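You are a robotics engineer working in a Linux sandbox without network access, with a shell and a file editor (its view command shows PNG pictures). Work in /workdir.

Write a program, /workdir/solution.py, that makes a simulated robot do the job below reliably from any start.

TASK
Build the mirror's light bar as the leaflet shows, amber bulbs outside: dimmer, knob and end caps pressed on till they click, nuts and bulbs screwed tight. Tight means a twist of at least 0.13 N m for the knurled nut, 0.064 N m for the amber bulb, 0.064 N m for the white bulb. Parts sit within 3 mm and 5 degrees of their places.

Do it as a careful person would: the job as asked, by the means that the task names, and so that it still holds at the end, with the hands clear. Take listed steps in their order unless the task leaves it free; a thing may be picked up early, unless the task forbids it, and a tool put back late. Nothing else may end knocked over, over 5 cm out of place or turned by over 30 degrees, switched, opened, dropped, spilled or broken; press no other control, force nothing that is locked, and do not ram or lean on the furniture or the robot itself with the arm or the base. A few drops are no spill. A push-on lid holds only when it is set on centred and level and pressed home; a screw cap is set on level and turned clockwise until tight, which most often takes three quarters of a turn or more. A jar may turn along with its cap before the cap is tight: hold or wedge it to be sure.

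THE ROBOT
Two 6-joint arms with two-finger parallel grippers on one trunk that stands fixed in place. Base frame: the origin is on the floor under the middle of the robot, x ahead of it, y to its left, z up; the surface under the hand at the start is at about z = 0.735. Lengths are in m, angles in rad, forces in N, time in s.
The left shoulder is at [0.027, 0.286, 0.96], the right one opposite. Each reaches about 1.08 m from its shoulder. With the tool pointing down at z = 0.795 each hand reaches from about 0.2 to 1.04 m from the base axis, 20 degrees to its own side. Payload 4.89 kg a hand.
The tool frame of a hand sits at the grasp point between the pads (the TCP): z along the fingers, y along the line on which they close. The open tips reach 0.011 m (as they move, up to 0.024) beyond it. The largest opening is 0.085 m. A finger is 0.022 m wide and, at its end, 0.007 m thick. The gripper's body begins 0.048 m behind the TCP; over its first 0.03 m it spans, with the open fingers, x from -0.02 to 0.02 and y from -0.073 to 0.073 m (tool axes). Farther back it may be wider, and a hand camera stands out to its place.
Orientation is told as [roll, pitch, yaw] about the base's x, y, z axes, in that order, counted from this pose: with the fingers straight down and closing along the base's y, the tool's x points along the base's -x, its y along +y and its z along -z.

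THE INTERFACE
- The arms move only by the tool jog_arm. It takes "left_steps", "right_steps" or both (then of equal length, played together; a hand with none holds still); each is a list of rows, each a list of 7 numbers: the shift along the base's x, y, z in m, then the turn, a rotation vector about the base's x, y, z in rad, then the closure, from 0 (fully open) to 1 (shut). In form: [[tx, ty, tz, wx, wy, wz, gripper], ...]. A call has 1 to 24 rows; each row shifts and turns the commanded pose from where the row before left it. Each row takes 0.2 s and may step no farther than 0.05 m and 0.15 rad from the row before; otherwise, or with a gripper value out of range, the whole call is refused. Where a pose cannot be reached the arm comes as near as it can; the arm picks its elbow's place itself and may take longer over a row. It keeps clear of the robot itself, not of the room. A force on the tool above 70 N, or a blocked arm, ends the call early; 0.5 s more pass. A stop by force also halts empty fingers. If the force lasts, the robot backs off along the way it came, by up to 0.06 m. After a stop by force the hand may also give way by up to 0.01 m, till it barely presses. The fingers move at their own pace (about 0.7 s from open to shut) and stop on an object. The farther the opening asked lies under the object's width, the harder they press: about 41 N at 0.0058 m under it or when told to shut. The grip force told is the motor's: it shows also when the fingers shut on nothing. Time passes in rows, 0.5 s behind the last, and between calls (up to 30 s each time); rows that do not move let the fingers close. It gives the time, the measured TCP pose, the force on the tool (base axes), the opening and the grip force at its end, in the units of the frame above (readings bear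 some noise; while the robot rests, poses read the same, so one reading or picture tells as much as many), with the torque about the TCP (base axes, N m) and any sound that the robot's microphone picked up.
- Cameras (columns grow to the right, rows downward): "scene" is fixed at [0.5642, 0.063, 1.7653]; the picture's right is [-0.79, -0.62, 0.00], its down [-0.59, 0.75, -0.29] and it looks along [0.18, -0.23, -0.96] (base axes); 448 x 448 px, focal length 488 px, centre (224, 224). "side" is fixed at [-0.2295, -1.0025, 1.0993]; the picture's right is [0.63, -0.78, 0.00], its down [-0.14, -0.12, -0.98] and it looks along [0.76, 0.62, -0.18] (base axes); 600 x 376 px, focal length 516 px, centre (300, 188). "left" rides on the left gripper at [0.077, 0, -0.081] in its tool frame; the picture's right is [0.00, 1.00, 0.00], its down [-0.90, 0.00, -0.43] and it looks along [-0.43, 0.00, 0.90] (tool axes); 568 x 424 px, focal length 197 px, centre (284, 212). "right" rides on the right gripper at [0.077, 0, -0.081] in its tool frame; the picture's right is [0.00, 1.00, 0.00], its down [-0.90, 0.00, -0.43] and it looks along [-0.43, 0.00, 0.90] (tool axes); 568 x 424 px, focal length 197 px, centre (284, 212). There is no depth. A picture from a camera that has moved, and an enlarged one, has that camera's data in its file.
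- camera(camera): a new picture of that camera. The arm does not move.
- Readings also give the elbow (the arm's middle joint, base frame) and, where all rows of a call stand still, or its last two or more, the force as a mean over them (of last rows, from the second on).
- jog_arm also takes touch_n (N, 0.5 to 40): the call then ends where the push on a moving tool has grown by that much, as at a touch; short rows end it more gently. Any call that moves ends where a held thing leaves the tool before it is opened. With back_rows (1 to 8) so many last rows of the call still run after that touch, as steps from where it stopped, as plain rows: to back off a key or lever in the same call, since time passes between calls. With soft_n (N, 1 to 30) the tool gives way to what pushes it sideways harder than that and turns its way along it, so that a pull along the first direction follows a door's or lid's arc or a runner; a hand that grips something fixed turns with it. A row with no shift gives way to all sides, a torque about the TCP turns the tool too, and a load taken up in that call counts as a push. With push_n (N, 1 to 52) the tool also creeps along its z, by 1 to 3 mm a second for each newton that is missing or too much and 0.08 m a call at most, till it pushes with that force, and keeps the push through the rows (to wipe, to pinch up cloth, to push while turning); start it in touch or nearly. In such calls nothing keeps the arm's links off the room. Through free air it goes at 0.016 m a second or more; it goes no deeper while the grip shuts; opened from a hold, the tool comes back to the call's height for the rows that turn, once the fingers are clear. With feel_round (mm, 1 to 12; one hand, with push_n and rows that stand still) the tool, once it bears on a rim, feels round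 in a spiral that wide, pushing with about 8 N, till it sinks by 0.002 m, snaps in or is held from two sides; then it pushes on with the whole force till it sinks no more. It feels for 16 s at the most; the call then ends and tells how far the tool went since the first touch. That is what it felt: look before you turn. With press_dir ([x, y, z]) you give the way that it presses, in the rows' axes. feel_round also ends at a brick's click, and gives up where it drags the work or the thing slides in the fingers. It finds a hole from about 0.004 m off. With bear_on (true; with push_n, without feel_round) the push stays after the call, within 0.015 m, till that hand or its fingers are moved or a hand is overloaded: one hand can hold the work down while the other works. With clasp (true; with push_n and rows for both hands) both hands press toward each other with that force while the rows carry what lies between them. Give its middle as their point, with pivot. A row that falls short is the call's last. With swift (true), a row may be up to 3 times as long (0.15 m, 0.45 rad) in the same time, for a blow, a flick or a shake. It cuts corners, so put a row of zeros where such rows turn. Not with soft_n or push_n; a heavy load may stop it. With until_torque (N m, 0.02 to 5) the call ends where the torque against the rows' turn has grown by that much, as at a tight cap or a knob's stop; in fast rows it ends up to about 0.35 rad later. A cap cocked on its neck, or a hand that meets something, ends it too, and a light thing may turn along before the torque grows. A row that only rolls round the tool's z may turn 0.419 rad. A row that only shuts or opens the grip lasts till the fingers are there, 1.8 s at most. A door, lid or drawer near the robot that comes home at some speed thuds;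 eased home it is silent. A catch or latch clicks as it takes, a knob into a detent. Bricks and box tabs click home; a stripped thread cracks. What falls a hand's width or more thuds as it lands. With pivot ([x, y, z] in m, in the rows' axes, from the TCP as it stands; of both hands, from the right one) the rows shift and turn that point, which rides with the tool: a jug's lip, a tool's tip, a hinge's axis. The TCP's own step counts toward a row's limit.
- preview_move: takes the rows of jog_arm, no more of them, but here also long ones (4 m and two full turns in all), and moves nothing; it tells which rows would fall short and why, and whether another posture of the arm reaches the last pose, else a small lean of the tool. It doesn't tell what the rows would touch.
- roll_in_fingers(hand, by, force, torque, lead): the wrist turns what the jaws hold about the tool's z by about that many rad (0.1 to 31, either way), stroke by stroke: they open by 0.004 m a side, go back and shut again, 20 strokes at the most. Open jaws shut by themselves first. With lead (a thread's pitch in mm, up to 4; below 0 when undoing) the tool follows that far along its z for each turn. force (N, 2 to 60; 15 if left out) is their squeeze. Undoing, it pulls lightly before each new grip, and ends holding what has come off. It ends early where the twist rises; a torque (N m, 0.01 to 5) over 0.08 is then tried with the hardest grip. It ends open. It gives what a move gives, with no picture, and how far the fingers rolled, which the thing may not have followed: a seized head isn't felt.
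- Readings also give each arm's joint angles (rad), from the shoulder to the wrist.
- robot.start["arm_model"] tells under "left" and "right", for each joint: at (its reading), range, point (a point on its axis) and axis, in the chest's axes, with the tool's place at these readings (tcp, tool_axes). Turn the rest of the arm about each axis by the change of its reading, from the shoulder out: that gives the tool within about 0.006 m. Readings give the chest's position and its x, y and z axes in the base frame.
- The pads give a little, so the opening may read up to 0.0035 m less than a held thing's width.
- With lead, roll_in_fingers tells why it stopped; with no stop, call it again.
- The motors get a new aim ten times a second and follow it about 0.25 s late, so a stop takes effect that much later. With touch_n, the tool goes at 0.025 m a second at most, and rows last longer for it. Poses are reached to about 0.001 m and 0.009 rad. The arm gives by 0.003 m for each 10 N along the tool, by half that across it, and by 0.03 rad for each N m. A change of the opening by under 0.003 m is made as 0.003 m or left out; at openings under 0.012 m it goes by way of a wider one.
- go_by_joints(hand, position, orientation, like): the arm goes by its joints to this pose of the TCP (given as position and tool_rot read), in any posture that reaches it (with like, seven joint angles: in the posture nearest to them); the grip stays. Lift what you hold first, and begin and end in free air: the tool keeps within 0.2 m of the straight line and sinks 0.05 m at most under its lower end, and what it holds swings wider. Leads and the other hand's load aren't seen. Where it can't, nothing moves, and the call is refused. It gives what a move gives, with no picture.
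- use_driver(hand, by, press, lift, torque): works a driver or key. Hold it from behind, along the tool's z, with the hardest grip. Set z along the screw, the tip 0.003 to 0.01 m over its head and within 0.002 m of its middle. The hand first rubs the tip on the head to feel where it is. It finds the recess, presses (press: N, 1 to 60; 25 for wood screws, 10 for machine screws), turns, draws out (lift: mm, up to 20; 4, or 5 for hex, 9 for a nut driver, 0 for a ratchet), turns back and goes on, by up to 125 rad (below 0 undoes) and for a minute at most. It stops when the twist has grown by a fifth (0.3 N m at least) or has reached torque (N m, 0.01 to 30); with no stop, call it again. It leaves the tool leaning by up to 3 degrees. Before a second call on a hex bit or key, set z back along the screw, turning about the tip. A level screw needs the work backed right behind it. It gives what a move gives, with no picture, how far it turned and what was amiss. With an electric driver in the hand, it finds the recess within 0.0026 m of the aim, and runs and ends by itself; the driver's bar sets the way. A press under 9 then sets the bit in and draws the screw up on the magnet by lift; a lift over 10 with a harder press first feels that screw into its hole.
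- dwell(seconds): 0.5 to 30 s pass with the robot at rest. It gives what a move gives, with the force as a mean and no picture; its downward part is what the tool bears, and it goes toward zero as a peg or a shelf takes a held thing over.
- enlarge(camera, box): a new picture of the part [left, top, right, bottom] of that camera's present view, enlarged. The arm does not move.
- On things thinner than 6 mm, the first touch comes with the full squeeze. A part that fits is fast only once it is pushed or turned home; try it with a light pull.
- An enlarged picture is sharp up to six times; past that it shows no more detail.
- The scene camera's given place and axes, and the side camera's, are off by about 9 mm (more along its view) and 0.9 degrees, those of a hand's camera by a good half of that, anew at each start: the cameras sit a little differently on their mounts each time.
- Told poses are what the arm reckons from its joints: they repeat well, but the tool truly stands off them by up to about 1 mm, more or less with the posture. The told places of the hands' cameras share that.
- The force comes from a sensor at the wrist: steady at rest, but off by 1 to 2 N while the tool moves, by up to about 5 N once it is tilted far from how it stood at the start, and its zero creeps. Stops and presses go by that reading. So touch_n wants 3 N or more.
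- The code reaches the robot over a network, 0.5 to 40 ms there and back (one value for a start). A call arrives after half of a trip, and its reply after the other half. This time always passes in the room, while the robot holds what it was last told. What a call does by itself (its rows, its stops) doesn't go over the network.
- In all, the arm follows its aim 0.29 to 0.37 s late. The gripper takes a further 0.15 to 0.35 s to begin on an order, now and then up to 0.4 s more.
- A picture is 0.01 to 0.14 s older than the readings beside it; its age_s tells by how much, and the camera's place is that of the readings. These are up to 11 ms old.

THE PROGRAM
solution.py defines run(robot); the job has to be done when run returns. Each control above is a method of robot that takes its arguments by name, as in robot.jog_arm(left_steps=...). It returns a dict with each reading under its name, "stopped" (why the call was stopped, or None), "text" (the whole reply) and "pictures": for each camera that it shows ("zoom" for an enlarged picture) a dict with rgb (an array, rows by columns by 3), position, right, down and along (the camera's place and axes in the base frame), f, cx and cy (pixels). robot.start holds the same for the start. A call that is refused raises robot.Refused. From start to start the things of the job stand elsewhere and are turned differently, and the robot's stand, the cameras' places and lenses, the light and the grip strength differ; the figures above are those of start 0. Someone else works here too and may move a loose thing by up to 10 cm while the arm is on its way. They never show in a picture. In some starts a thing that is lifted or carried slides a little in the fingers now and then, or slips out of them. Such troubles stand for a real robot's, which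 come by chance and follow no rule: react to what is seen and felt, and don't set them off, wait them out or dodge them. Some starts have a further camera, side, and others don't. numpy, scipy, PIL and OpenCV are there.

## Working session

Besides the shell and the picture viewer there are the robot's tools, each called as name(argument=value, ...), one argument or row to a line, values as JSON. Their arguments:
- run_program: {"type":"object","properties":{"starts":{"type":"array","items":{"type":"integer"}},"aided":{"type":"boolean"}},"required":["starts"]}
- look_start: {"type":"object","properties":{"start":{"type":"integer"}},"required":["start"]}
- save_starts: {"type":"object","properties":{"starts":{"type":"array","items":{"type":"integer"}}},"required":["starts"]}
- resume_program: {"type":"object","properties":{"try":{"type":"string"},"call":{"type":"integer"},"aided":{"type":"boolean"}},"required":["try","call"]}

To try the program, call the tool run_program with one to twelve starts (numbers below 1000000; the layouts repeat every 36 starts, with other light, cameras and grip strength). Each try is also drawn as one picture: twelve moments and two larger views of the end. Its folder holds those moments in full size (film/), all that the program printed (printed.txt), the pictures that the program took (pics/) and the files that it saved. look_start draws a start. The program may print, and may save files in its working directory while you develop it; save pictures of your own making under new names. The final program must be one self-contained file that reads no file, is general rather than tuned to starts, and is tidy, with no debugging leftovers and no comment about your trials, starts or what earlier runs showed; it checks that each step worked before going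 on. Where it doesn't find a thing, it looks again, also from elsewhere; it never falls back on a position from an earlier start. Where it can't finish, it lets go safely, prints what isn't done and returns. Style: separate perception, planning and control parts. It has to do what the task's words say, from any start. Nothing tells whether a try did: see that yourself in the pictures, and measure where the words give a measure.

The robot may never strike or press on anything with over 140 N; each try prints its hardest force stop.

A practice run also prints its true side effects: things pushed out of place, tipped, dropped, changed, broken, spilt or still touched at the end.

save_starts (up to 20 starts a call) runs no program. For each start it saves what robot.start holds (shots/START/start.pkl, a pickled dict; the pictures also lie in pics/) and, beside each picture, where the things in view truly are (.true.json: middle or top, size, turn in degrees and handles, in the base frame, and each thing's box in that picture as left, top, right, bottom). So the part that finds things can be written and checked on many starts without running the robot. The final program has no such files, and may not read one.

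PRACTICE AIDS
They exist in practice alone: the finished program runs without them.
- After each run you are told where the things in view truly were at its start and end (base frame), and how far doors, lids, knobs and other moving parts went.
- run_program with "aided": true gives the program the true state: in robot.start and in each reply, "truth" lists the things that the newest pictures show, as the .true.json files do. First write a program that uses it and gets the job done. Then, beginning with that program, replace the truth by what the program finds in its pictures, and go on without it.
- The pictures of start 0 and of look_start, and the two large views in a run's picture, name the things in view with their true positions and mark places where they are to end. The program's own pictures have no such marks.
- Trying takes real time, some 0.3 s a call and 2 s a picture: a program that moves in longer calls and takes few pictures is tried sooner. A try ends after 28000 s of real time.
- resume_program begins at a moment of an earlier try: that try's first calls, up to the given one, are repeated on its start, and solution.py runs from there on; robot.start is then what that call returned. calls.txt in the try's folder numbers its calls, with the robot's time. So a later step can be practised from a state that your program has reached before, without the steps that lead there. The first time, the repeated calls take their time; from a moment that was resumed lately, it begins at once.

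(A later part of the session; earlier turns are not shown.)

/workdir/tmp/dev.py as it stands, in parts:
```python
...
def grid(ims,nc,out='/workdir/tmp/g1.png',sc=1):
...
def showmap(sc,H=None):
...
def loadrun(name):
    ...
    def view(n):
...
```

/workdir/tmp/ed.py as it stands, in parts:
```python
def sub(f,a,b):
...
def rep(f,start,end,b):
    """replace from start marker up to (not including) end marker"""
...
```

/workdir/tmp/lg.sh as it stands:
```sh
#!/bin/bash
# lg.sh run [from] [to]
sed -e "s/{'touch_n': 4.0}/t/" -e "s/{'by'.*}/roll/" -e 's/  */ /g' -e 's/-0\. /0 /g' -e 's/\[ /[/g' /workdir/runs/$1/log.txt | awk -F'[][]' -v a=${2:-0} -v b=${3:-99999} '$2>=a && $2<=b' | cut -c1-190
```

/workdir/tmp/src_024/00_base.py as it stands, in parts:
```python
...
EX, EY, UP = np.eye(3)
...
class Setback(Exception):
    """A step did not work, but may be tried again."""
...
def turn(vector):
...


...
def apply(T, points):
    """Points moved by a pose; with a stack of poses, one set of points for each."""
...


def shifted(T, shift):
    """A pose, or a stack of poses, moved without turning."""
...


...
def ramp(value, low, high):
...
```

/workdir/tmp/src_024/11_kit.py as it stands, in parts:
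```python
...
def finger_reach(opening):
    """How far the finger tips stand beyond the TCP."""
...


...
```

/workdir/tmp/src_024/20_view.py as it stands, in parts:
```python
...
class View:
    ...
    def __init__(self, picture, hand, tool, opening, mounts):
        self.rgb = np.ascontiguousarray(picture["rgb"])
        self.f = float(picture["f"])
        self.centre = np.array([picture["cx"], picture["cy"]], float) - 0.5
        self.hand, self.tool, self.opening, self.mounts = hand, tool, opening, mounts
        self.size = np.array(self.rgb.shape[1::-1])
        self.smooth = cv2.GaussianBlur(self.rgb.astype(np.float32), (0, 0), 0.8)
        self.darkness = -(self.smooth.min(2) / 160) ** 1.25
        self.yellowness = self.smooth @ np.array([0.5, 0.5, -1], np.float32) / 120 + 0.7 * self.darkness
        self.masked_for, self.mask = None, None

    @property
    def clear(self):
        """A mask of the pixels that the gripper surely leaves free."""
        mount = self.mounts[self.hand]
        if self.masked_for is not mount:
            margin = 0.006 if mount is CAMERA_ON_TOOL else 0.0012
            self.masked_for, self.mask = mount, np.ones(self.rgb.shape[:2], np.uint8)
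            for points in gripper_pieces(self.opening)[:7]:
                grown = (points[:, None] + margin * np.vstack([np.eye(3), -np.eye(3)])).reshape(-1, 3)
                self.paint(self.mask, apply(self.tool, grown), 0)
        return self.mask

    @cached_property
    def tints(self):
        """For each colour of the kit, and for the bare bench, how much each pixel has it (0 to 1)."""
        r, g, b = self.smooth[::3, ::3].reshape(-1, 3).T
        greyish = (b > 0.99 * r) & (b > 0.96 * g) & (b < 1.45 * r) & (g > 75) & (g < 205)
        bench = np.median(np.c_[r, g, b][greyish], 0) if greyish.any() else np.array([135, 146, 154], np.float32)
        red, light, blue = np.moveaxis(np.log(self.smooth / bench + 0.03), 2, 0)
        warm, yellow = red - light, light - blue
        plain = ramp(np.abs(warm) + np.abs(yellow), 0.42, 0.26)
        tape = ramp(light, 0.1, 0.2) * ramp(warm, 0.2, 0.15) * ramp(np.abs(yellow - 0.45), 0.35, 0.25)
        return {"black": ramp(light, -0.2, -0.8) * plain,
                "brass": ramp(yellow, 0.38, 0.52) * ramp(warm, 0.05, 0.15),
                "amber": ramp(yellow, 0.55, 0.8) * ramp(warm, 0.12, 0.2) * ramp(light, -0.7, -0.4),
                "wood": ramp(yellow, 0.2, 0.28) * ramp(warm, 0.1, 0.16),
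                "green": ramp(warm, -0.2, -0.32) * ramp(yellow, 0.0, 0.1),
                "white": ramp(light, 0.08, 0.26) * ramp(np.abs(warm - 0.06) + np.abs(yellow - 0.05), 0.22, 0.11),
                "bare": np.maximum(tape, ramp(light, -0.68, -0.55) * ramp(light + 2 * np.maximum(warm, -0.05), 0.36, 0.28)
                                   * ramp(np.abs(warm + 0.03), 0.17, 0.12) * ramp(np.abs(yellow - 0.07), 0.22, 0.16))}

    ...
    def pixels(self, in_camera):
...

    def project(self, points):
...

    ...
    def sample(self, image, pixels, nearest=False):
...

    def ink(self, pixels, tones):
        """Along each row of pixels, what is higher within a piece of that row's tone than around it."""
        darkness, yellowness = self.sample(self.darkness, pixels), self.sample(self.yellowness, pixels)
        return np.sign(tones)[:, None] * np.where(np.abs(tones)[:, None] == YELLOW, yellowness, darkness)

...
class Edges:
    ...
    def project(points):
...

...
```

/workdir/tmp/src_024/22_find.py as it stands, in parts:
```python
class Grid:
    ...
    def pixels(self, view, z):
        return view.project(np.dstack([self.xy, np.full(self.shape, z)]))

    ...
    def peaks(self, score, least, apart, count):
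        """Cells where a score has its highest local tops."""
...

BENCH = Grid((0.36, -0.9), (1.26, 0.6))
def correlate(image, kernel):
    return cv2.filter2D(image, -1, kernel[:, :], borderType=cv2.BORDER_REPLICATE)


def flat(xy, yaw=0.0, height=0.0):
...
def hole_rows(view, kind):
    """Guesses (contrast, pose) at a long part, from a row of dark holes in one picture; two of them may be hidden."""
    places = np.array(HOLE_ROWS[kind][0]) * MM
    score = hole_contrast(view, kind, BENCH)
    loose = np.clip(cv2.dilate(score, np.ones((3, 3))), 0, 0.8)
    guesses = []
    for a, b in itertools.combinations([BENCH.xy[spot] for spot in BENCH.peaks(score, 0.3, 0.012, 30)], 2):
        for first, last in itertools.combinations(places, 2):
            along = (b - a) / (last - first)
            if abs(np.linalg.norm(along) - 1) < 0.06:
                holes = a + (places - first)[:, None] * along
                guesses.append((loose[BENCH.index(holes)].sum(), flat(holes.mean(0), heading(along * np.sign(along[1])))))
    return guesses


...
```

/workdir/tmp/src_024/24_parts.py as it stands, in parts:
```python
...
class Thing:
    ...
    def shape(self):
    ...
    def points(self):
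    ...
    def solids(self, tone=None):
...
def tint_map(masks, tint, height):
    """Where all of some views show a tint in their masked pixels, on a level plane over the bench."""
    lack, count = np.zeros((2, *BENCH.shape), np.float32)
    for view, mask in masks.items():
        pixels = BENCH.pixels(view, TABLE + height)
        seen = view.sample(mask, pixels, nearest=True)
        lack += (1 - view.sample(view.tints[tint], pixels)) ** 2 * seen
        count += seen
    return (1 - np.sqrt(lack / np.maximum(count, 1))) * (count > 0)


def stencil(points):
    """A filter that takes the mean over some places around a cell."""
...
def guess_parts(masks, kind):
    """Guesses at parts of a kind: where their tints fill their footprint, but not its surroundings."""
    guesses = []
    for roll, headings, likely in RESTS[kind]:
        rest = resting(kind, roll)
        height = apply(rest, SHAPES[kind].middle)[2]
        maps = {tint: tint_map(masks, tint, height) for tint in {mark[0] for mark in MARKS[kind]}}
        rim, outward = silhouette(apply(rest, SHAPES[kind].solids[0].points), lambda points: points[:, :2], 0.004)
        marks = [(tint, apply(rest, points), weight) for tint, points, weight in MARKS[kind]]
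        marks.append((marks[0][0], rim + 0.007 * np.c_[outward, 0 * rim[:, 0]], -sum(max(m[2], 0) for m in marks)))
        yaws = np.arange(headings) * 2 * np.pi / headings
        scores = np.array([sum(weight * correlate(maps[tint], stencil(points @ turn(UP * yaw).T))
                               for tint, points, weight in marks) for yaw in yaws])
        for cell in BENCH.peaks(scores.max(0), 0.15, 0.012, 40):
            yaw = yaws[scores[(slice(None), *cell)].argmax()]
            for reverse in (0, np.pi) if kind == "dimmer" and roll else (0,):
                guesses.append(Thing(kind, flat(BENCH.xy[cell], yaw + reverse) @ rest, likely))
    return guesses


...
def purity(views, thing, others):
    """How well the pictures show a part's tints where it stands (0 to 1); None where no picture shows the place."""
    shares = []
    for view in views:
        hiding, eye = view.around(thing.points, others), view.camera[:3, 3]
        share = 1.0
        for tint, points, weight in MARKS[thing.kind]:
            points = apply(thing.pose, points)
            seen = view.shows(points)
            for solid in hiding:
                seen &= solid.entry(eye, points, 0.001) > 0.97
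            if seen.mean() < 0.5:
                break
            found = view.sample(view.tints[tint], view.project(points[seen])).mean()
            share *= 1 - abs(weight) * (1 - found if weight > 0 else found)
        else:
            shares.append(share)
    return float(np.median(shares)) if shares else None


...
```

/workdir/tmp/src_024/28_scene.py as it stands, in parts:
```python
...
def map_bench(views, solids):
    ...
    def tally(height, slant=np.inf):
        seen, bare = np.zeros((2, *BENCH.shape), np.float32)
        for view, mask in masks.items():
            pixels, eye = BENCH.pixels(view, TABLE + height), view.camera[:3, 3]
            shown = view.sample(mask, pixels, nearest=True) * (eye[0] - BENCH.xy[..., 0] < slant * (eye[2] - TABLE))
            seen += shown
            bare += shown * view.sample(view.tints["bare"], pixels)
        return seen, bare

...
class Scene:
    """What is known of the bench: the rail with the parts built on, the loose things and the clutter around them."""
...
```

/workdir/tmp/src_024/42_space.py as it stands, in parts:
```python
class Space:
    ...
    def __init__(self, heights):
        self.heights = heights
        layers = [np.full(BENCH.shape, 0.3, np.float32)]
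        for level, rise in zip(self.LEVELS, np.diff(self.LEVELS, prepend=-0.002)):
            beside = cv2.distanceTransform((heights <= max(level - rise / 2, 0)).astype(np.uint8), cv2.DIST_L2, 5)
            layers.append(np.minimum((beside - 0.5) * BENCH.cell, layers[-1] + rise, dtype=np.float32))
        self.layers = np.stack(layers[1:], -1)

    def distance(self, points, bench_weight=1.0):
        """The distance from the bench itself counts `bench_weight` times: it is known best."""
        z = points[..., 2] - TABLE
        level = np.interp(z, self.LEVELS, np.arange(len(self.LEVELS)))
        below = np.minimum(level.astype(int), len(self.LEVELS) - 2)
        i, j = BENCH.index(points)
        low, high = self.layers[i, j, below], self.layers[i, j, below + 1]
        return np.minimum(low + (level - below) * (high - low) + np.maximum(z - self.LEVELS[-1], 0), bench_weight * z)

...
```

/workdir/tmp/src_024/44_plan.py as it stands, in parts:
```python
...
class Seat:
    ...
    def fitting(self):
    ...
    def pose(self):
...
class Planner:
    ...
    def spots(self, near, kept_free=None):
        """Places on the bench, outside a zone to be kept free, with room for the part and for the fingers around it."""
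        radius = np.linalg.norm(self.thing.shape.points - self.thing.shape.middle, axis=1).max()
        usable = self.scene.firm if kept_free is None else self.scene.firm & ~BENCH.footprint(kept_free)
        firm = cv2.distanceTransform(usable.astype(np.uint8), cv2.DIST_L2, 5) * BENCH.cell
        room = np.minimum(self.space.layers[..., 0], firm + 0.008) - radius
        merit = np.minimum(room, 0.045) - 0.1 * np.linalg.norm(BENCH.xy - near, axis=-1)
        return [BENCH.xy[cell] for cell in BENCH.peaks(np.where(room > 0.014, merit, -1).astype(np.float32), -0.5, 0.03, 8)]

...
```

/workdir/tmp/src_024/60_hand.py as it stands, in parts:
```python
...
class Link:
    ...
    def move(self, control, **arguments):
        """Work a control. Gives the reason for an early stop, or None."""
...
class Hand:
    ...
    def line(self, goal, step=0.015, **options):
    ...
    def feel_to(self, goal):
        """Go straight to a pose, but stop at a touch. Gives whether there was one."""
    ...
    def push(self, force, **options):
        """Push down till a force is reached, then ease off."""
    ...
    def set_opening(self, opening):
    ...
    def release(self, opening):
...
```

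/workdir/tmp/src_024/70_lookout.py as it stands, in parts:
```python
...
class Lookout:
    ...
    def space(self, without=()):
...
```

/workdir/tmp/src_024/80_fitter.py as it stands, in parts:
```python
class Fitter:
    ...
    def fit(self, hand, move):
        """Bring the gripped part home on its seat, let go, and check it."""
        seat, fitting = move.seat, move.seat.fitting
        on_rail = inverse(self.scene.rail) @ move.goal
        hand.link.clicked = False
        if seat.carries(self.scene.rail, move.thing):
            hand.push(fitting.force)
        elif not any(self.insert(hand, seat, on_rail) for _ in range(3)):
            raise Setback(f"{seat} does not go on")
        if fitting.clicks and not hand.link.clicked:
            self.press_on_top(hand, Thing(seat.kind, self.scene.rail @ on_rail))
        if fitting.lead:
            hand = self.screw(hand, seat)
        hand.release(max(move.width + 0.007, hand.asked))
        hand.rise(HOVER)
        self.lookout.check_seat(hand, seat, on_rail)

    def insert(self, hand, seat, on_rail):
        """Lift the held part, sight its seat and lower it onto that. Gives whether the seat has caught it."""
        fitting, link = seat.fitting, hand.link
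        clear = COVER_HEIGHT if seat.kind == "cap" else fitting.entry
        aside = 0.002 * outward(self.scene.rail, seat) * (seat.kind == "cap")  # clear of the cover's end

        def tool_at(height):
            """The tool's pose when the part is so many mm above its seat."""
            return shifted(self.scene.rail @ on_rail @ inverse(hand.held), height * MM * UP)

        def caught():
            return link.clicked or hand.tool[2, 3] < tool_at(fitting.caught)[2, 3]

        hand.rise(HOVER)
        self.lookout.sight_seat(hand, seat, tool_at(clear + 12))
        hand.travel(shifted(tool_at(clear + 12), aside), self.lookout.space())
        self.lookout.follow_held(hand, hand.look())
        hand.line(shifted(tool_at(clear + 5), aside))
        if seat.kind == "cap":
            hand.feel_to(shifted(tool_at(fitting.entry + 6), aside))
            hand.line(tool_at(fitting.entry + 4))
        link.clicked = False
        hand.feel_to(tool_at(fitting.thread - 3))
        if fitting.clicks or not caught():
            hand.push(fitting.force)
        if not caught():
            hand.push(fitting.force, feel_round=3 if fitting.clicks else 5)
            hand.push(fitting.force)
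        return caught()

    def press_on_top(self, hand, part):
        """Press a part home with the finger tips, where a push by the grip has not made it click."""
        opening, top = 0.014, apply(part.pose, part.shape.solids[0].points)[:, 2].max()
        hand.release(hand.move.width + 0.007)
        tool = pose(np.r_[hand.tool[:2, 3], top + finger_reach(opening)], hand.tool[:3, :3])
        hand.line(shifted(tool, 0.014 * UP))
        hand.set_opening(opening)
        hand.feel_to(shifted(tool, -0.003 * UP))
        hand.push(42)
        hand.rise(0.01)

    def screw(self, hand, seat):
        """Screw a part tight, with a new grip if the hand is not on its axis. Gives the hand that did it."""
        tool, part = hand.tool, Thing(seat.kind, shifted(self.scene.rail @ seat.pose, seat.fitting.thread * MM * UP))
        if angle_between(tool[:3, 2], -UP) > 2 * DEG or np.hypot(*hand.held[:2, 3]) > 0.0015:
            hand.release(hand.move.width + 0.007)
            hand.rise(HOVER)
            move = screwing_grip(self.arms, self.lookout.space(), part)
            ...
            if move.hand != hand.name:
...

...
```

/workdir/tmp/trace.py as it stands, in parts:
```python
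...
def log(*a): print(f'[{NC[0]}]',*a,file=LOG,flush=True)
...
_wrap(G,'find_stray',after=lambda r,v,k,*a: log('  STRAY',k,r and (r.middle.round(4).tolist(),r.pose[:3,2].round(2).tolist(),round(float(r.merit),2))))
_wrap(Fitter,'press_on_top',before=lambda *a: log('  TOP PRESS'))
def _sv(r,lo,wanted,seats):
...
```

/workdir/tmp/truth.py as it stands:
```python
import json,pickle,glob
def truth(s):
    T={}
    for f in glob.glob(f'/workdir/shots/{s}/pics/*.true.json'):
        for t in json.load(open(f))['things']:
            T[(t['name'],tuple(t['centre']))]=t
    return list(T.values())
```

```bash
cd /workdir && python3 - <<'EOF'
exec(open('/workdir/tmp/ed.py').read())
# memory
sub('20_view.py','''        self.smooth = cv2.GaussianBlur(self.rgb.astype(np.float32), (0, 0), 0.8)
        self.darkness''','''        self.darkness''')
sub('20_view.py','''    @property
    def clear(self):''','''    @property
    def smooth(self):
        return cv2.GaussianBlur(self.rgb.astype(np.float32), (0, 0), 0.8)

    @property
    def clear(self):''')
rep('20_view.py','''        """For each colour of the kit, and for the bare bench''','''    @property
    def camera(self):''','''        """For each colour of the kit, and for the bare bench, how much each pixel has it (0 to 255)."""
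        r, g, b = self.smooth[::3, ::3].reshape(-1, 3).T
        greyish = (b > 0.99 * r) & (b > 0.96 * g) & (b < 1.45 * r) & (g > 75) & (g < 205)
        bench = np.median(np.c_[r, g, b][greyish], 0) if greyish.any() else np.array([135, 146, 154], np.float32)
        red, light, blue = np.moveaxis(np.log(self.smooth / bench + 0.03), 2, 0)
        warm, yellow = red - light, light - blue
        plain = ramp(np.abs(warm) + np.abs(yellow), 0.42, 0.26)
        tape = ramp(light, 0.1, 0.2) * ramp(warm, 0.2, 0.15) * ramp(np.abs(yellow - 0.45), 0.35, 0.25)
        shares = {"black": ramp(light, -0.2, -0.8) * plain,
                  "brass": ramp(yellow, 0.38, 0.52) * ramp(warm, 0.05, 0.15),
                  "amber": ramp(yellow, 0.55, 0.8) * ramp(warm, 0.12, 0.2) * ramp(light, -0.7, -0.4),
                  "wood": ramp(yellow, 0.2, 0.28) * ramp(warm, 0.1, 0.16),
                  "green": ramp(warm, -0.2, -0.32) * ramp(yellow, 0.0, 0.1),
                  "white": ramp(light, 0.08, 0.26) * ramp(np.abs(warm - 0.06) + np.abs(yellow - 0.05), 0.22, 0.11),
                  "bare": np.maximum(tape, ramp(light, -0.68, -0.55) * ramp(light + 2 * np.maximum(warm, -0.05), 0.36, 0.28)
                                     * ramp(np.abs(warm + 0.03), 0.17, 0.12) * ramp(np.abs(yellow - 0.07), 0.22, 0.16))}
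        return {name: np.round(255 * share).astype(np.uint8) for name, share in shares.items()}

''')
sub('20_view.py','''    def ink(self, pixels, tones):''','''    def tint(self, name, pixels):
        """How much some pixels have a tint (0 to 1)."""
        return self.sample(self.tints[name], pixels) / np.float32(255)

    def ink(self, pixels, tones):''')
sub('24_parts.py','view.sample(view.tints[tint], pixels)','view.tint(tint, pixels)')
sub('24_parts.py','view.sample(view.tints[tint], view.project(points[seen]))','view.tint(tint, view.project(points[seen]))')
sub('28_scene.py','view.sample(view.tints["bare"], pixels)','view.tint("bare", pixels)')
rep('24_parts.py','''        yaws = np.arange(headings) * 2''','''    return guesses
''','''        best, yaws = np.zeros((2, *BENCH.shape), np.float32)
        for yaw in np.arange(headings) * 2 * np.pi / headings:
            score = sum(weight * correlate(maps[tint], stencil(points @ turn(UP * yaw).T)) for tint, points, weight in marks)
            yaws[score > best] = yaw
            best = np.maximum(best, score)
        for cell in BENCH.peaks(best, 0.15, 0.012, 40):
            for reverse in (0, np.pi) if kind == "dimmer" and roll else (0,):
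                guesses.append(Thing(kind, flat(BENCH.xy[cell], yaws[cell] + reverse) @ rest, likely))
''')
rep('42_space.py','''        layers = [np.full(BENCH.shape''','''    def distance(''','''        self.layers, layer = np.empty((len(self.LEVELS), *BENCH.shape), np.float16), 0.3
        for k, (level, rise) in enumerate(zip(self.LEVELS, np.diff(self.LEVELS, prepend=-0.002))):
            beside = cv2.distanceTransform((heights <= max(level - rise / 2, 0)).astype(np.uint8), cv2.DIST_L2, 5)
            self.layers[k] = layer = np.minimum((beside - 0.5) * BENCH.cell, layer + rise, dtype=np.float32)

''')
sub('42_space.py','self.layers[i, j, below], self.layers[i, j, below + 1]','self.layers[below, i, j].astype(float), self.layers[below + 1, i, j]')
sub('44_plan.py','self.space.layers[..., 0]','self.space.layers[0]')
sub('22_find.py','kernel[:, :]','kernel')
sub('22_find.py','return view.project(np.dstack([self.xy, np.full(self.shape, z)]))','''camera = view.camera
        across = (self.xy[:, :1, :1] - camera[0, 3]) * camera[0, :3] + (z - camera[2, 3]) * camera[2, :3]
        along = (self.xy[:1, :, 1:] - camera[1, 3]) * camera[1, :3]
        return view.pixels(across.astype(np.float32) + along.astype(np.float32)).astype(np.float32)''')
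EOF
python3 tmp/mem.py 5; grep -n "tints\[" src/*.py
```

```text
import peak 107 now 103 0.0s
space peak 147 now 139 0.2s
views 16 peak 185 now 185 0.5s
rail peak 201 now 196 1.3s
long peak 239 now 233 9.1s
parts peak 254 now 233 35.3s
[('cov', 0.89), ('rac', 0.78), ('sle', 0.99), ('sle', 0.99), ('cap', 0.96), ('kno', 0.95), ('sle', 0.95), ('nut', 0.95), ('cap', 0.95), ('nut', 0.89), ('whi', 0.83), ('sle', 0.81), ('whi', 0.81), ('ros', 0.78), ('ros', 0.78), ('ros', 0.77), ('ros', 0.74), ('dim', 0.65), ('amb', 0.49), ('amb', 0.45)]
map peak 254 now 240 39.2s
{'black': dtype('uint8'), 'brass': dtype('uint8'), 'amber': dtype('uint8'), 'wood': dtype('uint8'), 'green': dtype('uint8'), 'white': dtype('uint8'), 'bare': dtype('uint8')} float32 float32 (424, 568, 3) float32
del peak 254 now 157 39.2s
plan dimmer 3.4 peak 254 now 164 39.8s
plan cover 0.3 peak 254 now 161 40.3s
plan nut 0.0 peak 254 now 158 41.4s
plan knob 5.5 peak 254 now 161 43.6s
plan amber bulb 1.3 peak 254 now 167 45.5s
src/20_view.py:87:        return self.sample(self.tints[name], pixels) / np.float32(255)
```

```bash
cd /workdir && python3 - <<'EOF'
exec(open('/workdir/tmp/ed.py').read())
sub('44_plan.py','''    @property
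    def force(self):
        return 26 if self.clicks else 8
''','''    @property
    def force(self):
        """A push that leads it onto its seat, yet is too light to shift it in the fingers."""
        return 11 if self.clicks else 8
''')
sub('80_fitter.py','''        if fitting.clicks and not hand.link.clicked:
            self.press_on_top(hand, Thing(seat.kind, self.scene.rail @ on_rail))
''','''        if fitting.clicks:
            self.press_home(hand, Thing(seat.kind, self.scene.rail @ on_rail))
''')
sub('80_fitter.py','''        if fitting.clicks or not caught():
            hand.push(fitting.force)
        if not caught():
            hand.push(fitting.force, feel_round=3 if fitting.clicks else 5)
            hand.push(fitting.force)
        return caught()
''','''        for search in ({}, {"feel_round": 3 if fitting.clicks else 5}, {}):
            if not caught():
                hand.push(fitting.force, **search)
        return caught()
''')
rep('80_fitter.py','''    def press_on_top(''','''    def screw(''','''    def press_home(self, hand, part):
        """Press a part till it clicks: by the grip or, if that is too weak, with the finger tips on its top."""
        if not hand.link.clicked:
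            hand.push(26)
        hand.release(hand.move.width + 0.007)
        if hand.link.clicked:
            return
        opening, top = 0.014, apply(part.pose, part.shape.solids[0].points)[:, 2].max()
        tool = pose(np.r_[hand.tool[:2, 3], top + finger_reach(opening)], hand.tool[:3, :3])
        hand.line(shifted(tool, 0.014 * UP))
        hand.set_opening(opening)
        if not hand.feel_to(shifted(tool, -0.004 * UP)):
            raise Setback(f"the {part.kind} is not felt on its seat")
        hand.push(42)
        hand.rise(0.01)

''')
EOF
sed -i "s/_wrap(Fitter,'press_on_top',before=lambda \*a: log('  TOP PRESS'))//" tmp/trace.py; sed -i 's/|TOP|/|push_n.: 42|/' tmp/sum.sh; cat tmp/sum.sh; MS=4 ./dev.sh
```

```text
#!/bin/bash
# anomalies only
for d in /workdir/runs/$1_start*; do n=$(basename $d); echo "== $n"; /workdir/tmp/lg.sh $n | grep -E "SETBACK|SURVEY|END|inserted False|feel_round|pop|thud|crack|rail False|STRAY|push_n.: 42|{} " | cut -c1-${2:-130}; done
2269 solution.py
```

run_program(
  starts=[15,16,5,0],
)

```text
start 15: the program ran to its end; ended at 1239 s after 408 calls; force stops 2, the hardest at 70 N; side effects: none; picture: runs/025_start15/film.png
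truly, at the start (base frame, m): lamp rail middle [0.85, -0.168, 0.77], turned -91.0 degrees; steel cover middle [1.011, -0.171, 0.748], turned -95.0 degrees; brass rosette middle [0.665, 0.197, 0.74], turned 88.0 degrees; lamp sleeve middle [0.722, -0.287, 0.746], turned 29.0 degrees; brass rosette middle [0.726, -0.024, 0.74], turned -151.0 degrees; lamp sleeve middle [0.76, -0.419, 0.746], turned 99.0 degrees; brass rosette middle [0.691, -0.119, 0.74], turned -84.0 degrees; lamp sleeve middle [1.005, -0.488, 0.746], turned 116.0 degrees; brass rosette middle [0.758, -0.133, 0.74], turned 81.0 degrees; lamp sleeve middle [0.864, -0.482, 0.746], turned 141.0 degrees; dimmer module middle [0.713, -0.504, 0.75], turned 171.0 degrees; knurled nut middle [0.68, -0.234, 0.743], turned -17.0 degrees; end cap middle [0.907, 0.186, 0.743], turned 91.0 degrees; knurled nut middle [0.917, -0.187, 0.743], turned 1.0 degrees; end cap middle [0.956, -0.396, 0.743], turned -88.0 degrees; dimmer knob middle [0.782, -0.287, 0.743], turned -68.0 degrees
truly, at the end (base frame, m): lamp rail middle [0.851, -0.168, 0.77], turned -92.0 degrees; steel cover middle [0.852, -0.167, 0.763], turned -91.0 degrees; brass rosette middle [0.665, 0.197, 0.74], turned 88.0 degrees; lamp sleeve middle [0.722, -0.287, 0.746], turned 29.0 degrees; brass rosette middle [0.726, -0.024, 0.74], turned -151.0 degrees; lamp sleeve middle [0.76, -0.419, 0.746], turned 99.0 degrees; brass rosette middle [0.691, -0.119, 0.74], turned -84.0 degrees; lamp sleeve middle [1.005, -0.488, 0.746], turned 116.0 degrees; brass rosette middle [0.758, -0.133, 0.74], turned 81.0 degrees; lamp sleeve middle [0.864, -0.482, 0.746], turned 141.0 degrees; dimmer module middle [0.852, -0.168, 0.77], turned 89.0 degrees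; knurled nut middle [0.849, -0.263, 0.784], turned -10.0 degrees; end cap middle [0.907, 0.186, 0.743], turned 91.0 degrees; knurled nut middle [0.854, -0.073, 0.784], turned -119.0 degrees; end cap middle [0.705, -0.207, 0.749], turned 120.0 degrees; dimmer knob middle [0.852, -0.168, 0.787], turned -139.0 degrees
Setback: something keeps the fingers from the cap.
Setback: the left arm was stopped on its way: stopped in row 22 (left hand): the force on the tool passed its limit at 70 N (the readings are from after the stop); the commanded pose is now the measured one.
Setback: something keeps the fingers from the cap.
Setback: the left arm was stopped on its way: stopped in row 20 (left hand): the force on the tool passed its limit at 70 N (the readings are from after the stop); the commanded pose is now the measured one.
Setback: something keeps the fingers from the cap.
Not done: the cap at -198 mm, the cap at +198 mm, the rosette at -142 mm, the rosette at -48 mm, the rosette at +48 mm, the rosette at +142 mm, the sleeve at -142 mm, the sleeve at -48 mm, the sleeve at +48 mm, the sleeve at +142 mm, the amber bulb at -142 mm, the white bulb at -48 mm, the white bulb at +48 mm, the amber bulb at +142 mm.

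start 16: the program ran to its end; ended at 2124 s after 702 calls; force stops 0; side effects: none; picture: runs/025_start16/film.png
truly, at the start (base frame, m): lamp rail middle [0.855, -0.06, 0.77], turned -90.0 degrees; steel cover middle [1.041, -0.093, 0.748], turned 91.0 degrees; brass rosette middle [0.667, 0.143, 0.74], turned -10.0 degrees; lamp sleeve middle [0.851, -0.333, 0.746], turned -44.0 degrees; brass rosette middle [0.718, -0.18, 0.74], turned -11.0 degrees; lamp sleeve middle [0.704, -0.4, 0.746], turned -139.0 degrees; brass rosette middle [0.776, -0.011, 0.74], turned 102.0 degrees; lamp sleeve middle [0.955, -0.366, 0.746], turned -19.0 degrees; brass rosette middle [0.675, -0.031, 0.74], turned -100.0 degrees; lamp sleeve middle [0.966, -0.206, 0.746], turned 15.0 degrees; dimmer module middle [0.705, -0.276, 0.75], turned -78.0 degrees; knurled nut middle [0.791, -0.189, 0.743], turned 8.0 degrees; end cap middle [0.663, 0.273, 0.743], turned -162.0 degrees; knurled nut middle [0.775, -0.315, 0.743], turned 97.0 degrees; end cap middle [0.926, -0.284, 0.743], turned 7.0 degrees; dimmer knob middle [0.948, -0.076, 0.743], turned 165.0 degrees
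truly, at the end (base frame, m): lamp rail middle [0.86, -0.075, 0.77], turned -89.0 degrees; steel cover middle [0.861, -0.074, 0.763], turned 90.0 degrees; brass rosette middle [0.858, 0.068, 0.781], turned -37.0 degrees; lamp sleeve middle [0.86, -0.122, 0.797], turned -54.0 degrees; brass rosette middle [0.862, -0.217, 0.781], turned 61.0 degrees; lamp sleeve middle [0.862, -0.217, 0.797], turned -167.0 degrees; brass rosette middle [0.859, -0.027, 0.781], turned -126.0 degrees; lamp sleeve middle [0.859, 0.068, 0.797], turned -68.0 degrees; brass rosette middle [0.86, -0.122, 0.781], turned -24.0 degrees; lamp sleeve middle [0.86, -0.027, 0.797], turned 14.0 degrees; dimmer module middle [0.86, -0.075, 0.77], turned 91.0 degrees; knurled nut middle [0.859, 0.02, 0.784], turned -27.0 degrees; end cap middle [0.858, 0.123, 0.764], turned 91.0 degrees; knurled nut middle [0.861, -0.17, 0.784], turned 93.0 degrees; end cap middle [0.862, -0.272, 0.764], turned -89.0 degrees; dimmer knob middle [0.86, -0.075, 0.787], turned 138.0 degrees
Setback: there is no place to look from.
Setback: no way is found to bring the cover at +0 mm.
The light bar is built.

start 5: the program ran to its end; ended at 1294 s after 493 calls; force stops 0; side effects: none; picture: runs/025_start5/film.png
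truly, at the start (base frame, m): lamp rail middle [0.83, -0.265, 0.77], turned -90.0 degrees; steel cover middle [0.922, -0.217, 0.748], turned 89.0 degrees; brass rosette middle [0.682, -0.102, 0.74], turned -73.0 degrees; lamp sleeve middle [1.034, -0.433, 0.746], turned 0.0 degrees; brass rosette middle [0.716, -0.272, 0.74], turned 112.0 degrees; lamp sleeve middle [0.714, -0.489, 0.746], turned -173.0 degrees; brass rosette middle [0.72, -0.179, 0.74], turned 151.0 degrees; lamp sleeve middle [0.605, -0.347, 0.746], turned -129.0 degrees; brass rosette middle [0.695, -0.422, 0.74], turned -21.0 degrees; lamp sleeve middle [0.974, -0.532, 0.746], turned -104.0 degrees; dimmer module middle [0.644, -0.656, 0.75], turned 168.0 degrees; knurled nut middle [0.75, -0.339, 0.743], turned 177.0 degrees; end cap middle [0.992, 0.011, 0.743], turned 166.0 degrees; knurled nut middle [0.713, -0.33, 0.743], turned -98.0 degrees; end cap middle [0.787, -0.528, 0.743], turned -112.0 degrees; dimmer knob middle [0.998, -0.632, 0.743], turned 155.0 degrees
truly, at the end (base frame, m): lamp rail middle [0.826, -0.265, 0.77], turned -90.0 degrees; steel cover middle [0.827, -0.266, 0.763], turned 90.0 degrees; brass rosette middle [0.826, -0.217, 0.781], turned -179.0 degrees; lamp sleeve middle [1.034, -0.433, 0.746], turned 0.0 degrees; brass rosette middle [0.826, -0.312, 0.781], turned 118.0 degrees; lamp sleeve middle [0.714, -0.489, 0.746], turned -173.0 degrees; brass rosette middle [0.733, -0.206, 0.74], turned 35.0 degrees; lamp sleeve middle [0.605, -0.347, 0.746], turned -129.0 degrees; brass rosette middle [0.826, -0.407, 0.781], turned -155.0 degrees; lamp sleeve middle [0.974, -0.532, 0.746], turned -104.0 degrees; dimmer module middle [0.826, -0.265, 0.77], turned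 -89.0 degrees; knurled nut middle [0.826, -0.36, 0.784], turned -99.0 degrees; end cap middle [0.826, -0.067, 0.764], turned -90.0 degrees; knurled nut middle [0.826, -0.17, 0.784], turned -108.0 degrees; end cap middle [0.826, -0.462, 0.764], turned 90.0 degrees; dimmer knob middle [0.826, -0.265, 0.787], turned -122.0 degrees
Setback: the rosette is not between the fingers.
Setback: no way is found to bring the rosette at +142 mm.
Setback: no way is found to bring the rosette at +142 mm.
Setback: no way is found to bring the rosette at +142 mm.
Setback: no way is found to bring the rosette at +142 mm.
Not done: the rosette at +142 mm, the sleeve at -142 mm, the sleeve at -48 mm, the sleeve at +48 mm, the sleeve at +142 mm, the amber bulb at -142 mm, the white bulb at -48 mm, the white bulb at +48 mm, the amber bulb at +142 mm.

start 0: the program ran to its end; ended at 1628 s after 491 calls; force stops 0; side effects: none; picture: runs/025_start0/film.png
truly, at the start (base frame, m): lamp rail middle [0.805, -0.26, 0.77], turned -90.0 degrees; steel cover middle [0.92, -0.298, 0.748], turned -92.0 degrees; brass rosette middle [0.637, -0.137, 0.74], turned 7.0 degrees; lamp sleeve middle [0.703, -0.561, 0.746], turned 63.0 degrees; brass rosette middle [0.721, -0.115, 0.74], turned 136.0 degrees; lamp sleeve middle [0.765, -0.55, 0.746], turned -93.0 degrees; brass rosette middle [0.618, -0.379, 0.74], turned -166.0 degrees; lamp sleeve middle [0.898, -0.526, 0.746], turned -148.0 degrees; brass rosette middle [0.7, -0.306, 0.74], turned 88.0 degrees; lamp sleeve middle [0.971, -0.539, 0.746], turned 34.0 degrees; dimmer module middle [0.653, -0.228, 0.75], turned 168.0 degrees; knurled nut middle [0.732, -0.502, 0.743], turned 33.0 degrees; end cap middle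 [0.656, -0.049, 0.743], turned 87.0 degrees; knurled nut middle [0.666, -0.484, 0.743], turned 22.0 degrees; end cap middle [0.61, -0.458, 0.743], turned -178.0 degrees; dimmer knob middle [0.698, -0.427, 0.743], turned 48.0 degrees
truly, at the end (base frame, m): lamp rail middle [0.804, -0.26, 0.77], turned -91.0 degrees; steel cover middle [0.804, -0.26, 0.763], turned -90.0 degrees; brass rosette middle [0.804, -0.212, 0.781], turned 105.0 degrees; lamp sleeve middle [0.802, -0.402, 0.797], turned -73.0 degrees; brass rosette middle [0.805, -0.117, 0.781], turned 31.0 degrees; lamp sleeve middle [0.803, -0.307, 0.797], turned -66.0 degrees; brass rosette middle [0.802, -0.402, 0.781], turned -156.0 degrees; lamp sleeve middle [0.805, -0.117, 0.797], turned 148.0 degrees; brass rosette middle [0.803, -0.307, 0.781], turned 179.0 degrees; lamp sleeve middle [0.804, -0.212, 0.797], turned 46.0 degrees; dimmer module middle [0.804, -0.26, 0.77], turned 89.0 degrees; knurled nut middle [0.803, -0.355, 0.784], turned -121.0 degrees; end cap middle [0.806, -0.063, 0.764], turned -91.0 degrees; knurled nut middle [0.805, -0.165, 0.784], turned -46.0 degrees; end cap middle [0.802, -0.458, 0.764], turned 89.0 degrees; dimmer knob middle [0.804, -0.26, 0.787], turned -14.0 degrees
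The light bar is built.
```

```bash
cd /workdir; grep -n "MOVE\|SETBACK\|SURVEY" runs/025_start15/log.txt | cut -d: -f2- | cut -c1-170; echo; tmp/lg.sh 025_start15 255 300 | cut -c1-150
```

```text
[40] SURVEY 122s [0.8494, -0.1677] 88.5 19 19 cov:0.82 rac:0.99 sle:0.99 sle:0.99 cap:0.98 kno:0.96 sle:0.94 sle:0.92 nut:0.88 nut:0.86 whi:0.84 amb:0.82 whi:0.80 ros:0.7
[40] MOVE 123s dimmer right at [0.711, -0.515] tilt 45,45 cost 3.4 -> [0.684, 0.042]
[54] MOVE 141s dimmer right at [0.684, 0.042] tilt 0,0 cost 0.0 -> the dimmer at +0 mm
[82] MOVE 179s nut right at [0.917, -0.186] tilt 12,12 cost 0.2 -> [0.744, -0.214]
[95] MOVE 193s cover right at [1.011, -0.17] tilt 25,25 cost -1.6 -> pull
[102] MOVE 199s cover right at [0.991, -0.168] tilt 25,25 cost 2.6 -> the cover at +0 mm
[105] MOVE 202s cover right at [0.999, -0.169] tilt 25,25 cost 2.5 -> the cover at +0 mm
[122] MOVE 220s nut right at [0.679, -0.233] tilt 0,0 cost 0.0 -> the nut at -95 mm
[142] MOVE 322s nut right at [0.744, -0.214] tilt 0,0 cost 0.1 -> the nut at +95 mm
[161] MOVE 430s cap right at [0.955, -0.395] tilt 45,45 cost 6.8 -> [0.704, -0.206]
[175] MOVE 441s knob right at [0.782, -0.287] tilt 0,0 cost 0.0 -> the knob at +0 mm
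[200] MOVE 470s cap left at [0.906, 0.186] tilt 12,12 cost 8.6 -> [0.604, 0.298]
[204] MOVE 476s cap left at [0.906, 0.187] tilt 45,45 cost 5.9 -> [0.608, 0.284]
[211] SETBACK something keeps the fingers from the cap
[255] SURVEY 537s [0.851, -0.1669] 88.5 14 14 rac:0.97 sle:0.98 sle:0.94 sle:0.94 sle:0.92 amb:0.78 cap:0.78 whi:0.78 whi:0.76 ros:0.76 cap:0.74 ros:0.73 amb:0.73 ros:0.7
[255] MOVE 538s cap left at [0.906, 0.186] tilt 45,45 cost 5.9 -> [0.612, 0.286]
[258] SETBACK the left arm was stopped on its way: stopped in row 22 (left hand): the force on the tool passed its limit at 70 N (the readings are from after the stop); t
[302] SURVEY 605s [0.851, -0.167] 88.4 14 14 rac:0.99 sle:0.97 sle:0.96 sle:0.92 sle:0.92 amb:0.82 cap:0.81 amb:0.80 whi:0.77 whi:0.77 ros:0.76 ros:0.70 ros:0.67 ros:0.66
[302] MOVE 606s cap left at [0.906, 0.188] tilt 53,37 cost 5.8 -> [0.61, 0.284]
[310] SETBACK something keeps the fingers from the cap
[353] SURVEY 675s [0.8509, -0.167] 88.5 14 14 rac:0.97 sle:0.99 sle:0.99 sle:0.94 sle:0.90 cap:0.84 whi:0.82 amb:0.79 whi:0.78 ros:0.74 amb:0.74 cap:0.73 ros:0.73 ros:0.6
[353] MOVE 676s cap left at [0.906, 0.186] tilt 53,37 cost 6.5 -> [0.61, 0.284]
[356] SETBACK the left arm was stopped on its way: stopped in row 20 (left hand): the force on the tool passed its limit at 70 N (the readings are from after the stop); t
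[399] SURVEY 742s [0.8509, -0.167] 88.5 14 14 rac:0.98 sle:0.99 sle:0.98 sle:0.94 sle:0.93 cap:0.79 whi:0.79 ros:0.79 amb:0.77 cap:0.75 whi:0.75 ros:0.74 ros:0.73 amb:0.7
[399] MOVE 743s cap left at [0.906, 0.186] tilt 53,37 cost 7.8 -> [0.612, 0.286]
[405] SETBACK something keeps the fingers from the cap

[255] rail True [0.1 0.2 0.2] -0.02 sup 0.86 n 3280 [0.05 0.06]
[255] seated? [0.2 -0.1 3.8 0.2 0 0. ] 0.14
[255] seated? [0.5 0 0.2 -0.1 0.2 0 ] 0.22
[255] SURVEY 537s [0.851, -0.1669] 88.5 14 14 rac:0.97 sle:0.98 sle:0.94 sle:0.94 sle:0.92 amb:0.78 cap:0.78 whi:0.78 whi:0.76 ros:0.76 cap:0.74 ros:0
[255] MOVE 538s cap left at [0.906, 0.186] tilt 45,45 cost 5.9 -> [0.612, 0.286]
[258] l {} z 61.8 F [-1.4 0.4 0. ] op 0.0724 the force on the tool passed its limit at 70 N (the readings are from after the stop) stops so far=1, the
[258] SETBACK the left arm was stopped on its way: stopped in row 22 (left hand): the force on the tool passed its limit at 70 N (the readings are fro
[284] rail True [-0.2 -0.1 0.4] 0.02 sup 0.84 n 1322 [0.1 0.13]
```

View /workdir/runs/025_start15/film.png

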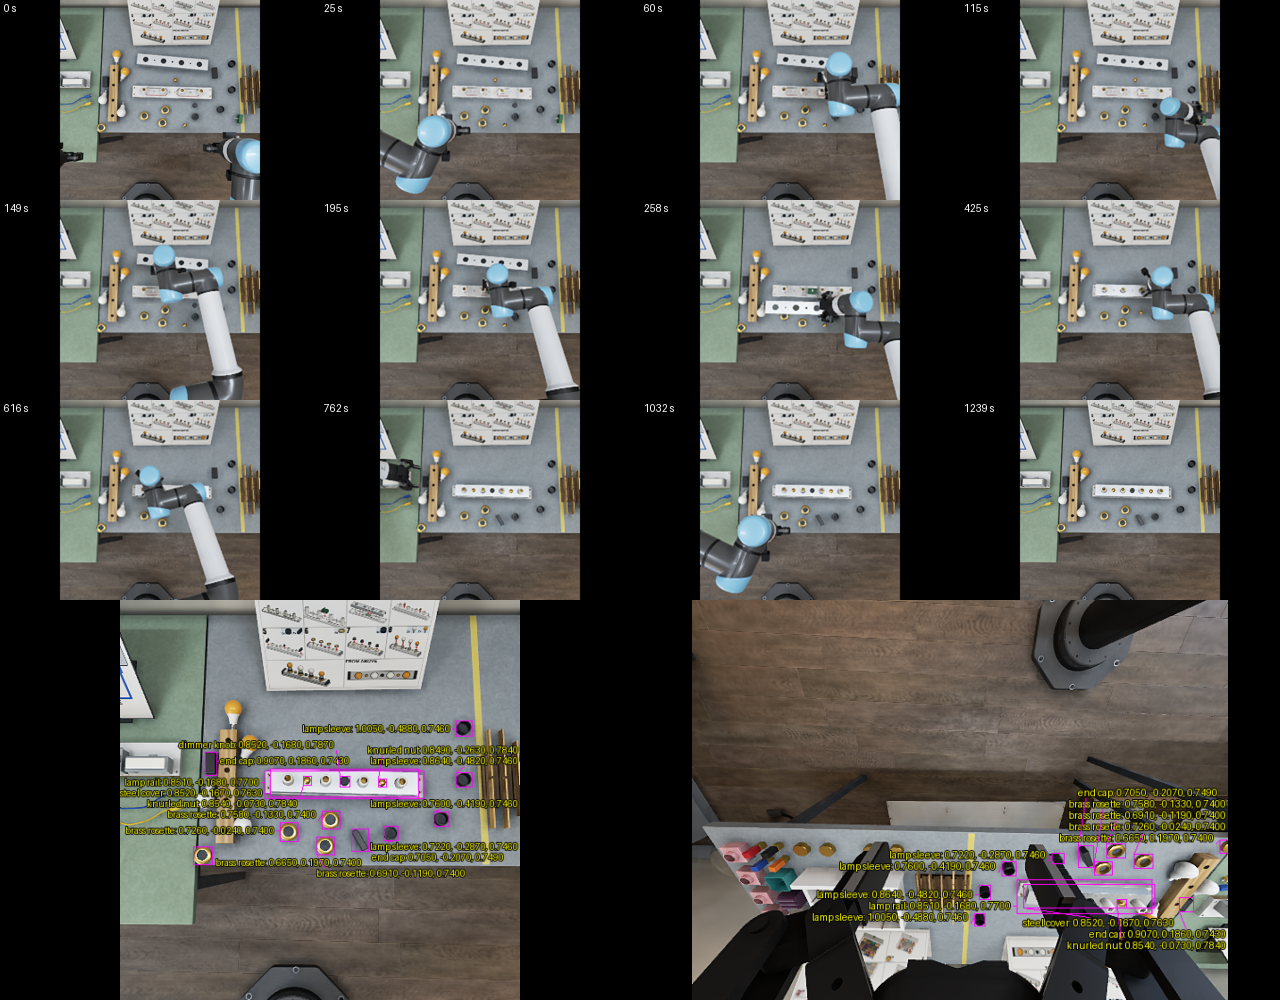

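```bash
cd /workdir && cat > tmp/m1.py <<'EOF'
# m1.py RUN state_n [views...]: height map of a state + some views
exec(open('/workdir/tmp/dev.py').read())
import zlib
def scene_at(D,n):
    st=D['states'][n]; sc=Scene(); sc.rail=st['rail']; sc.built=[Thing(*a) for a in st['built']]; sc.loose=[Thing(*a) for a in st['loose']]; sc.clutter,sc.firm=pickle.loads(zlib.decompress(st['maps'])); return sc,st
if __name__=='__main__' and 'm1.py' in sys.argv[0]:
    D,view=loadrun(sys.argv[1]); print(list(D['states'])); print([r[0] for r in D['rec']][:40])
    sc,st=scene_at(D,int(sys.argv[2]))
    ims=[showmap(sc)]+[view(int(n)).rgb for n in sys.argv[3:]]
    grid(ims,2,sc=0.9)
EOF
python3 tmp/m1.py 025_start15 204 207 16 18
```

```text
[0, 54, 82, 95, 102, 105, 122, 142, 161, 175, 200, 204, 211, 258, 310, 356]
[3, 5, 7, 9, 11, 14, 16, 18, 20, 22, 24, 26, 28, 30, 34, 36, 38, 40, 43, 50, 57, 63, 65, 82, 85, 91, 98, 105, 108, 114, 116, 122, 126, 132, 134, 142, 145, 151, 153, 161]
```

View /workdir/tmp/g1.png

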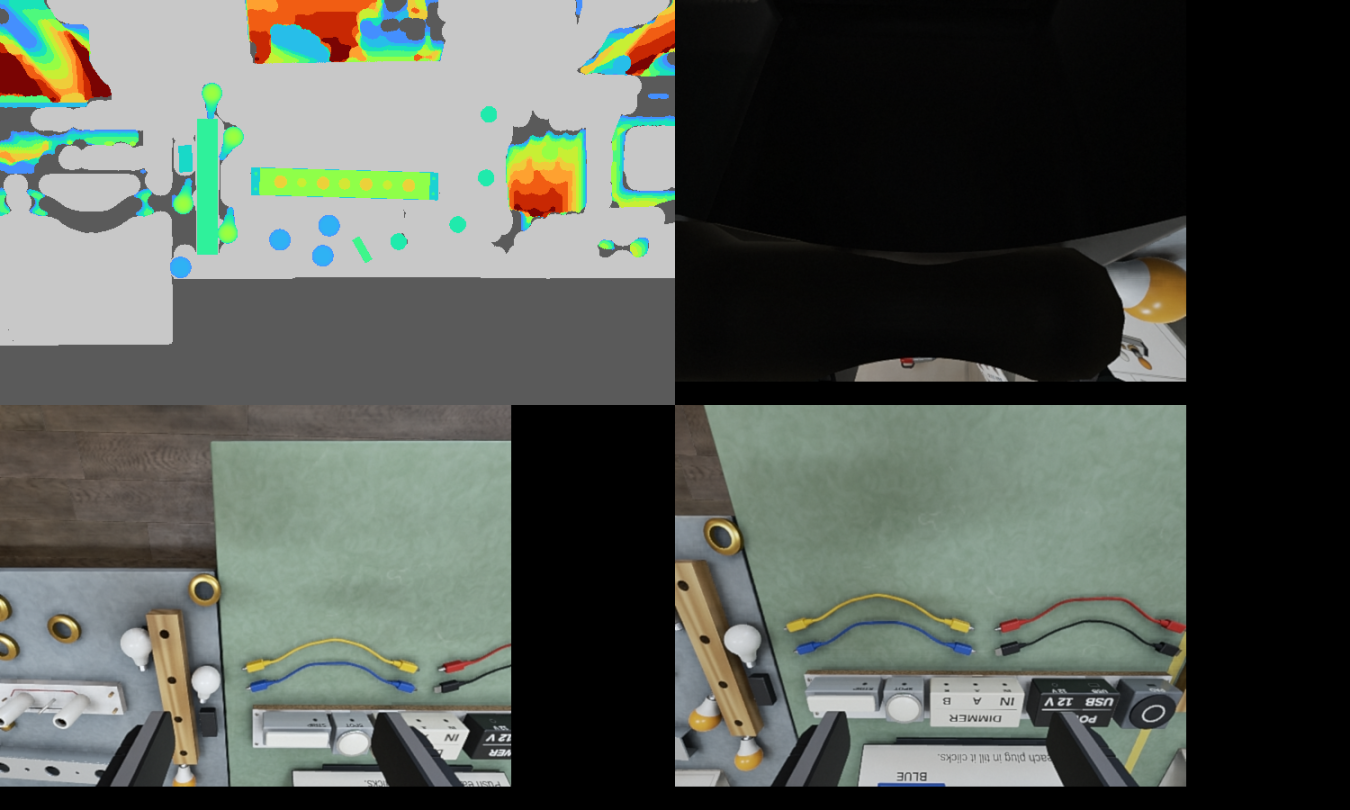

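```bash
cd /workdir && tmp/lg.sh 025_start15 200 212 | cut -c1-170;  tmp/lg.sh 025_start15 302 310 | cut -c1-170; tmp/lg.sh 025_start15 353 356 | cut -c1-170; tmp/lg.sh 025_start15 399 410 | cut -c1-170
```

```text
[200] rail True [-1.2 -0.5 0.2] -0.08 sup 0.92 n 214 [0.1 0.12]
[200] seated? [0.4 0.3 -0.1 -0.1 0.1 0 ] 1.00
[200] MOVE 470s cap left at [0.906, 0.186] tilt 12,12 cost 8.6 -> [0.604, 0.298]
[204] part cap [0.1 0.8 0 0. 0 -0.2] merit 0.32 sup 0.45
[204] MOVE 476s cap left at [0.906, 0.187] tilt 45,45 cost 5.9 -> [0.608, 0.284]
[207] part cap [0. 0. 0. 0. 0. 0.] merit 0.00 sup 0.00
[209] part cap [0.6 -1.2 0 0 0. -0.3] merit 0.40 sup 0.54
[211] l t z 66.2 F [-1.1 -0.1 0.2] op 0.0724 TOUCH stopped in row 3 (left hand)=the force on the tool changed by as much as was asked; the commanded pose now lies on the 
[211] feel err [-0.2 0 42.1 -0.2 0.2 0.1]
[211] SETBACK something keeps the fingers from the cap
[302] rail True [0.2 0. 0.1] -0.06 sup 0.87 n 3367 [0.05 0.06]
[302] seated? [0. 0 -0.2 0.1 0. 0 ] 0.14
[302] seated? [0.7 0.4 -0.9 -0.2 0. -0.1] 0.22
[302] SURVEY 605s [0.851, -0.167] 88.4 14 14 rac:0.99 sle:0.97 sle:0.96 sle:0.92 sle:0.92 amb:0.82 cap:0.81 amb:0.80 whi:0.77 whi:0.77 ros:0.76 ros:0.70 ros:0.67 ros:0.66
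[302] MOVE 606s cap left at [0.906, 0.188] tilt 53,37 cost 5.8 -> [0.61, 0.284]
[306] part cap [-1.2 -0.7 0 0 0 -3.7] merit 0.28 sup 0.39
[308] part cap [0.6 -2.3 0 0. 0. 1.8] merit 0.40 sup 0.53
[310] l t z 55.5 F [-2.5 0.6 -0.4] op 0.0724 TOUCH stops so far=1, the hardest at 70 N stopped in row 5 (left hand)=the force on the tool changed by as much as was asked;
[310] feel err [0.4 -0.2 33.2 0.2 0.2 0 ]
[310] SETBACK something keeps the fingers from the cap
[353] rail True [0. 0.2 0.1] -0.0 sup 0.85 n 3275 [0.05 0.06]
[353] seated? [0.7 0.3 -0.1 -0.1 0.2 0.1] 0.13
[353] seated? [-0.4 -0.2 12. 0.1 -0.1 0.1] 0.17
[353] SURVEY 675s [0.8509, -0.167] 88.5 14 14 rac:0.97 sle:0.99 sle:0.99 sle:0.94 sle:0.90 cap:0.84 whi:0.82 amb:0.79 whi:0.78 ros:0.74 amb:0.74 cap:0.73 ros:0.73 ros:0.6
[353] MOVE 676s cap left at [0.906, 0.186] tilt 53,37 cost 6.5 -> [0.61, 0.284]
[356] l {} z 53.9 F [-2.2 0.8 -0.9] op 0.0724 the force on the tool passed its limit at 70 N (the readings are from after the stop) stops so far=2, the hardest at 70 N st
[356] SETBACK the left arm was stopped on its way: stopped in row 20 (left hand): the force on the tool passed its limit at 70 N (the readings are from after the stop); t
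[399] rail True [0. 0.2 0.1] -0.02 sup 0.86 n 3288 [0.05 0.06]
[399] seated? [-0.1 -0.1 3.9 0.1 -0.2 0. ] 0.16
[399] seated? [0.5 -0.1 8.2 0.5 0.1 0.1] 0.20
[399] SURVEY 742s [0.8509, -0.167] 88.5 14 14 rac:0.98 sle:0.99 sle:0.98 sle:0.94 sle:0.93 cap:0.79 whi:0.79 ros:0.79 amb:0.77 cap:0.75 whi:0.75 ros:0.74 ros:0.73 amb:0.7
[399] MOVE 743s cap left at [0.906, 0.186] tilt 53,37 cost 7.8 -> [0.612, 0.286]
[403] part cap [0.3 -0.6 0 0 0. -0.4] merit 0.32 sup 0.57
[405] l t z 58.2 F [-3.2 1.1 -0.3] op 0.0651 TOUCH stops so far=2, the hardest at 70 N stopped in row 3 (left hand)=the force on the tool changed by as much as was asked;
[405] feel err [-0.8 -2.3 36. -1.3 0.1 0.2]
[405] SETBACK something keeps the fingers from the cap
[408] END 757s
```

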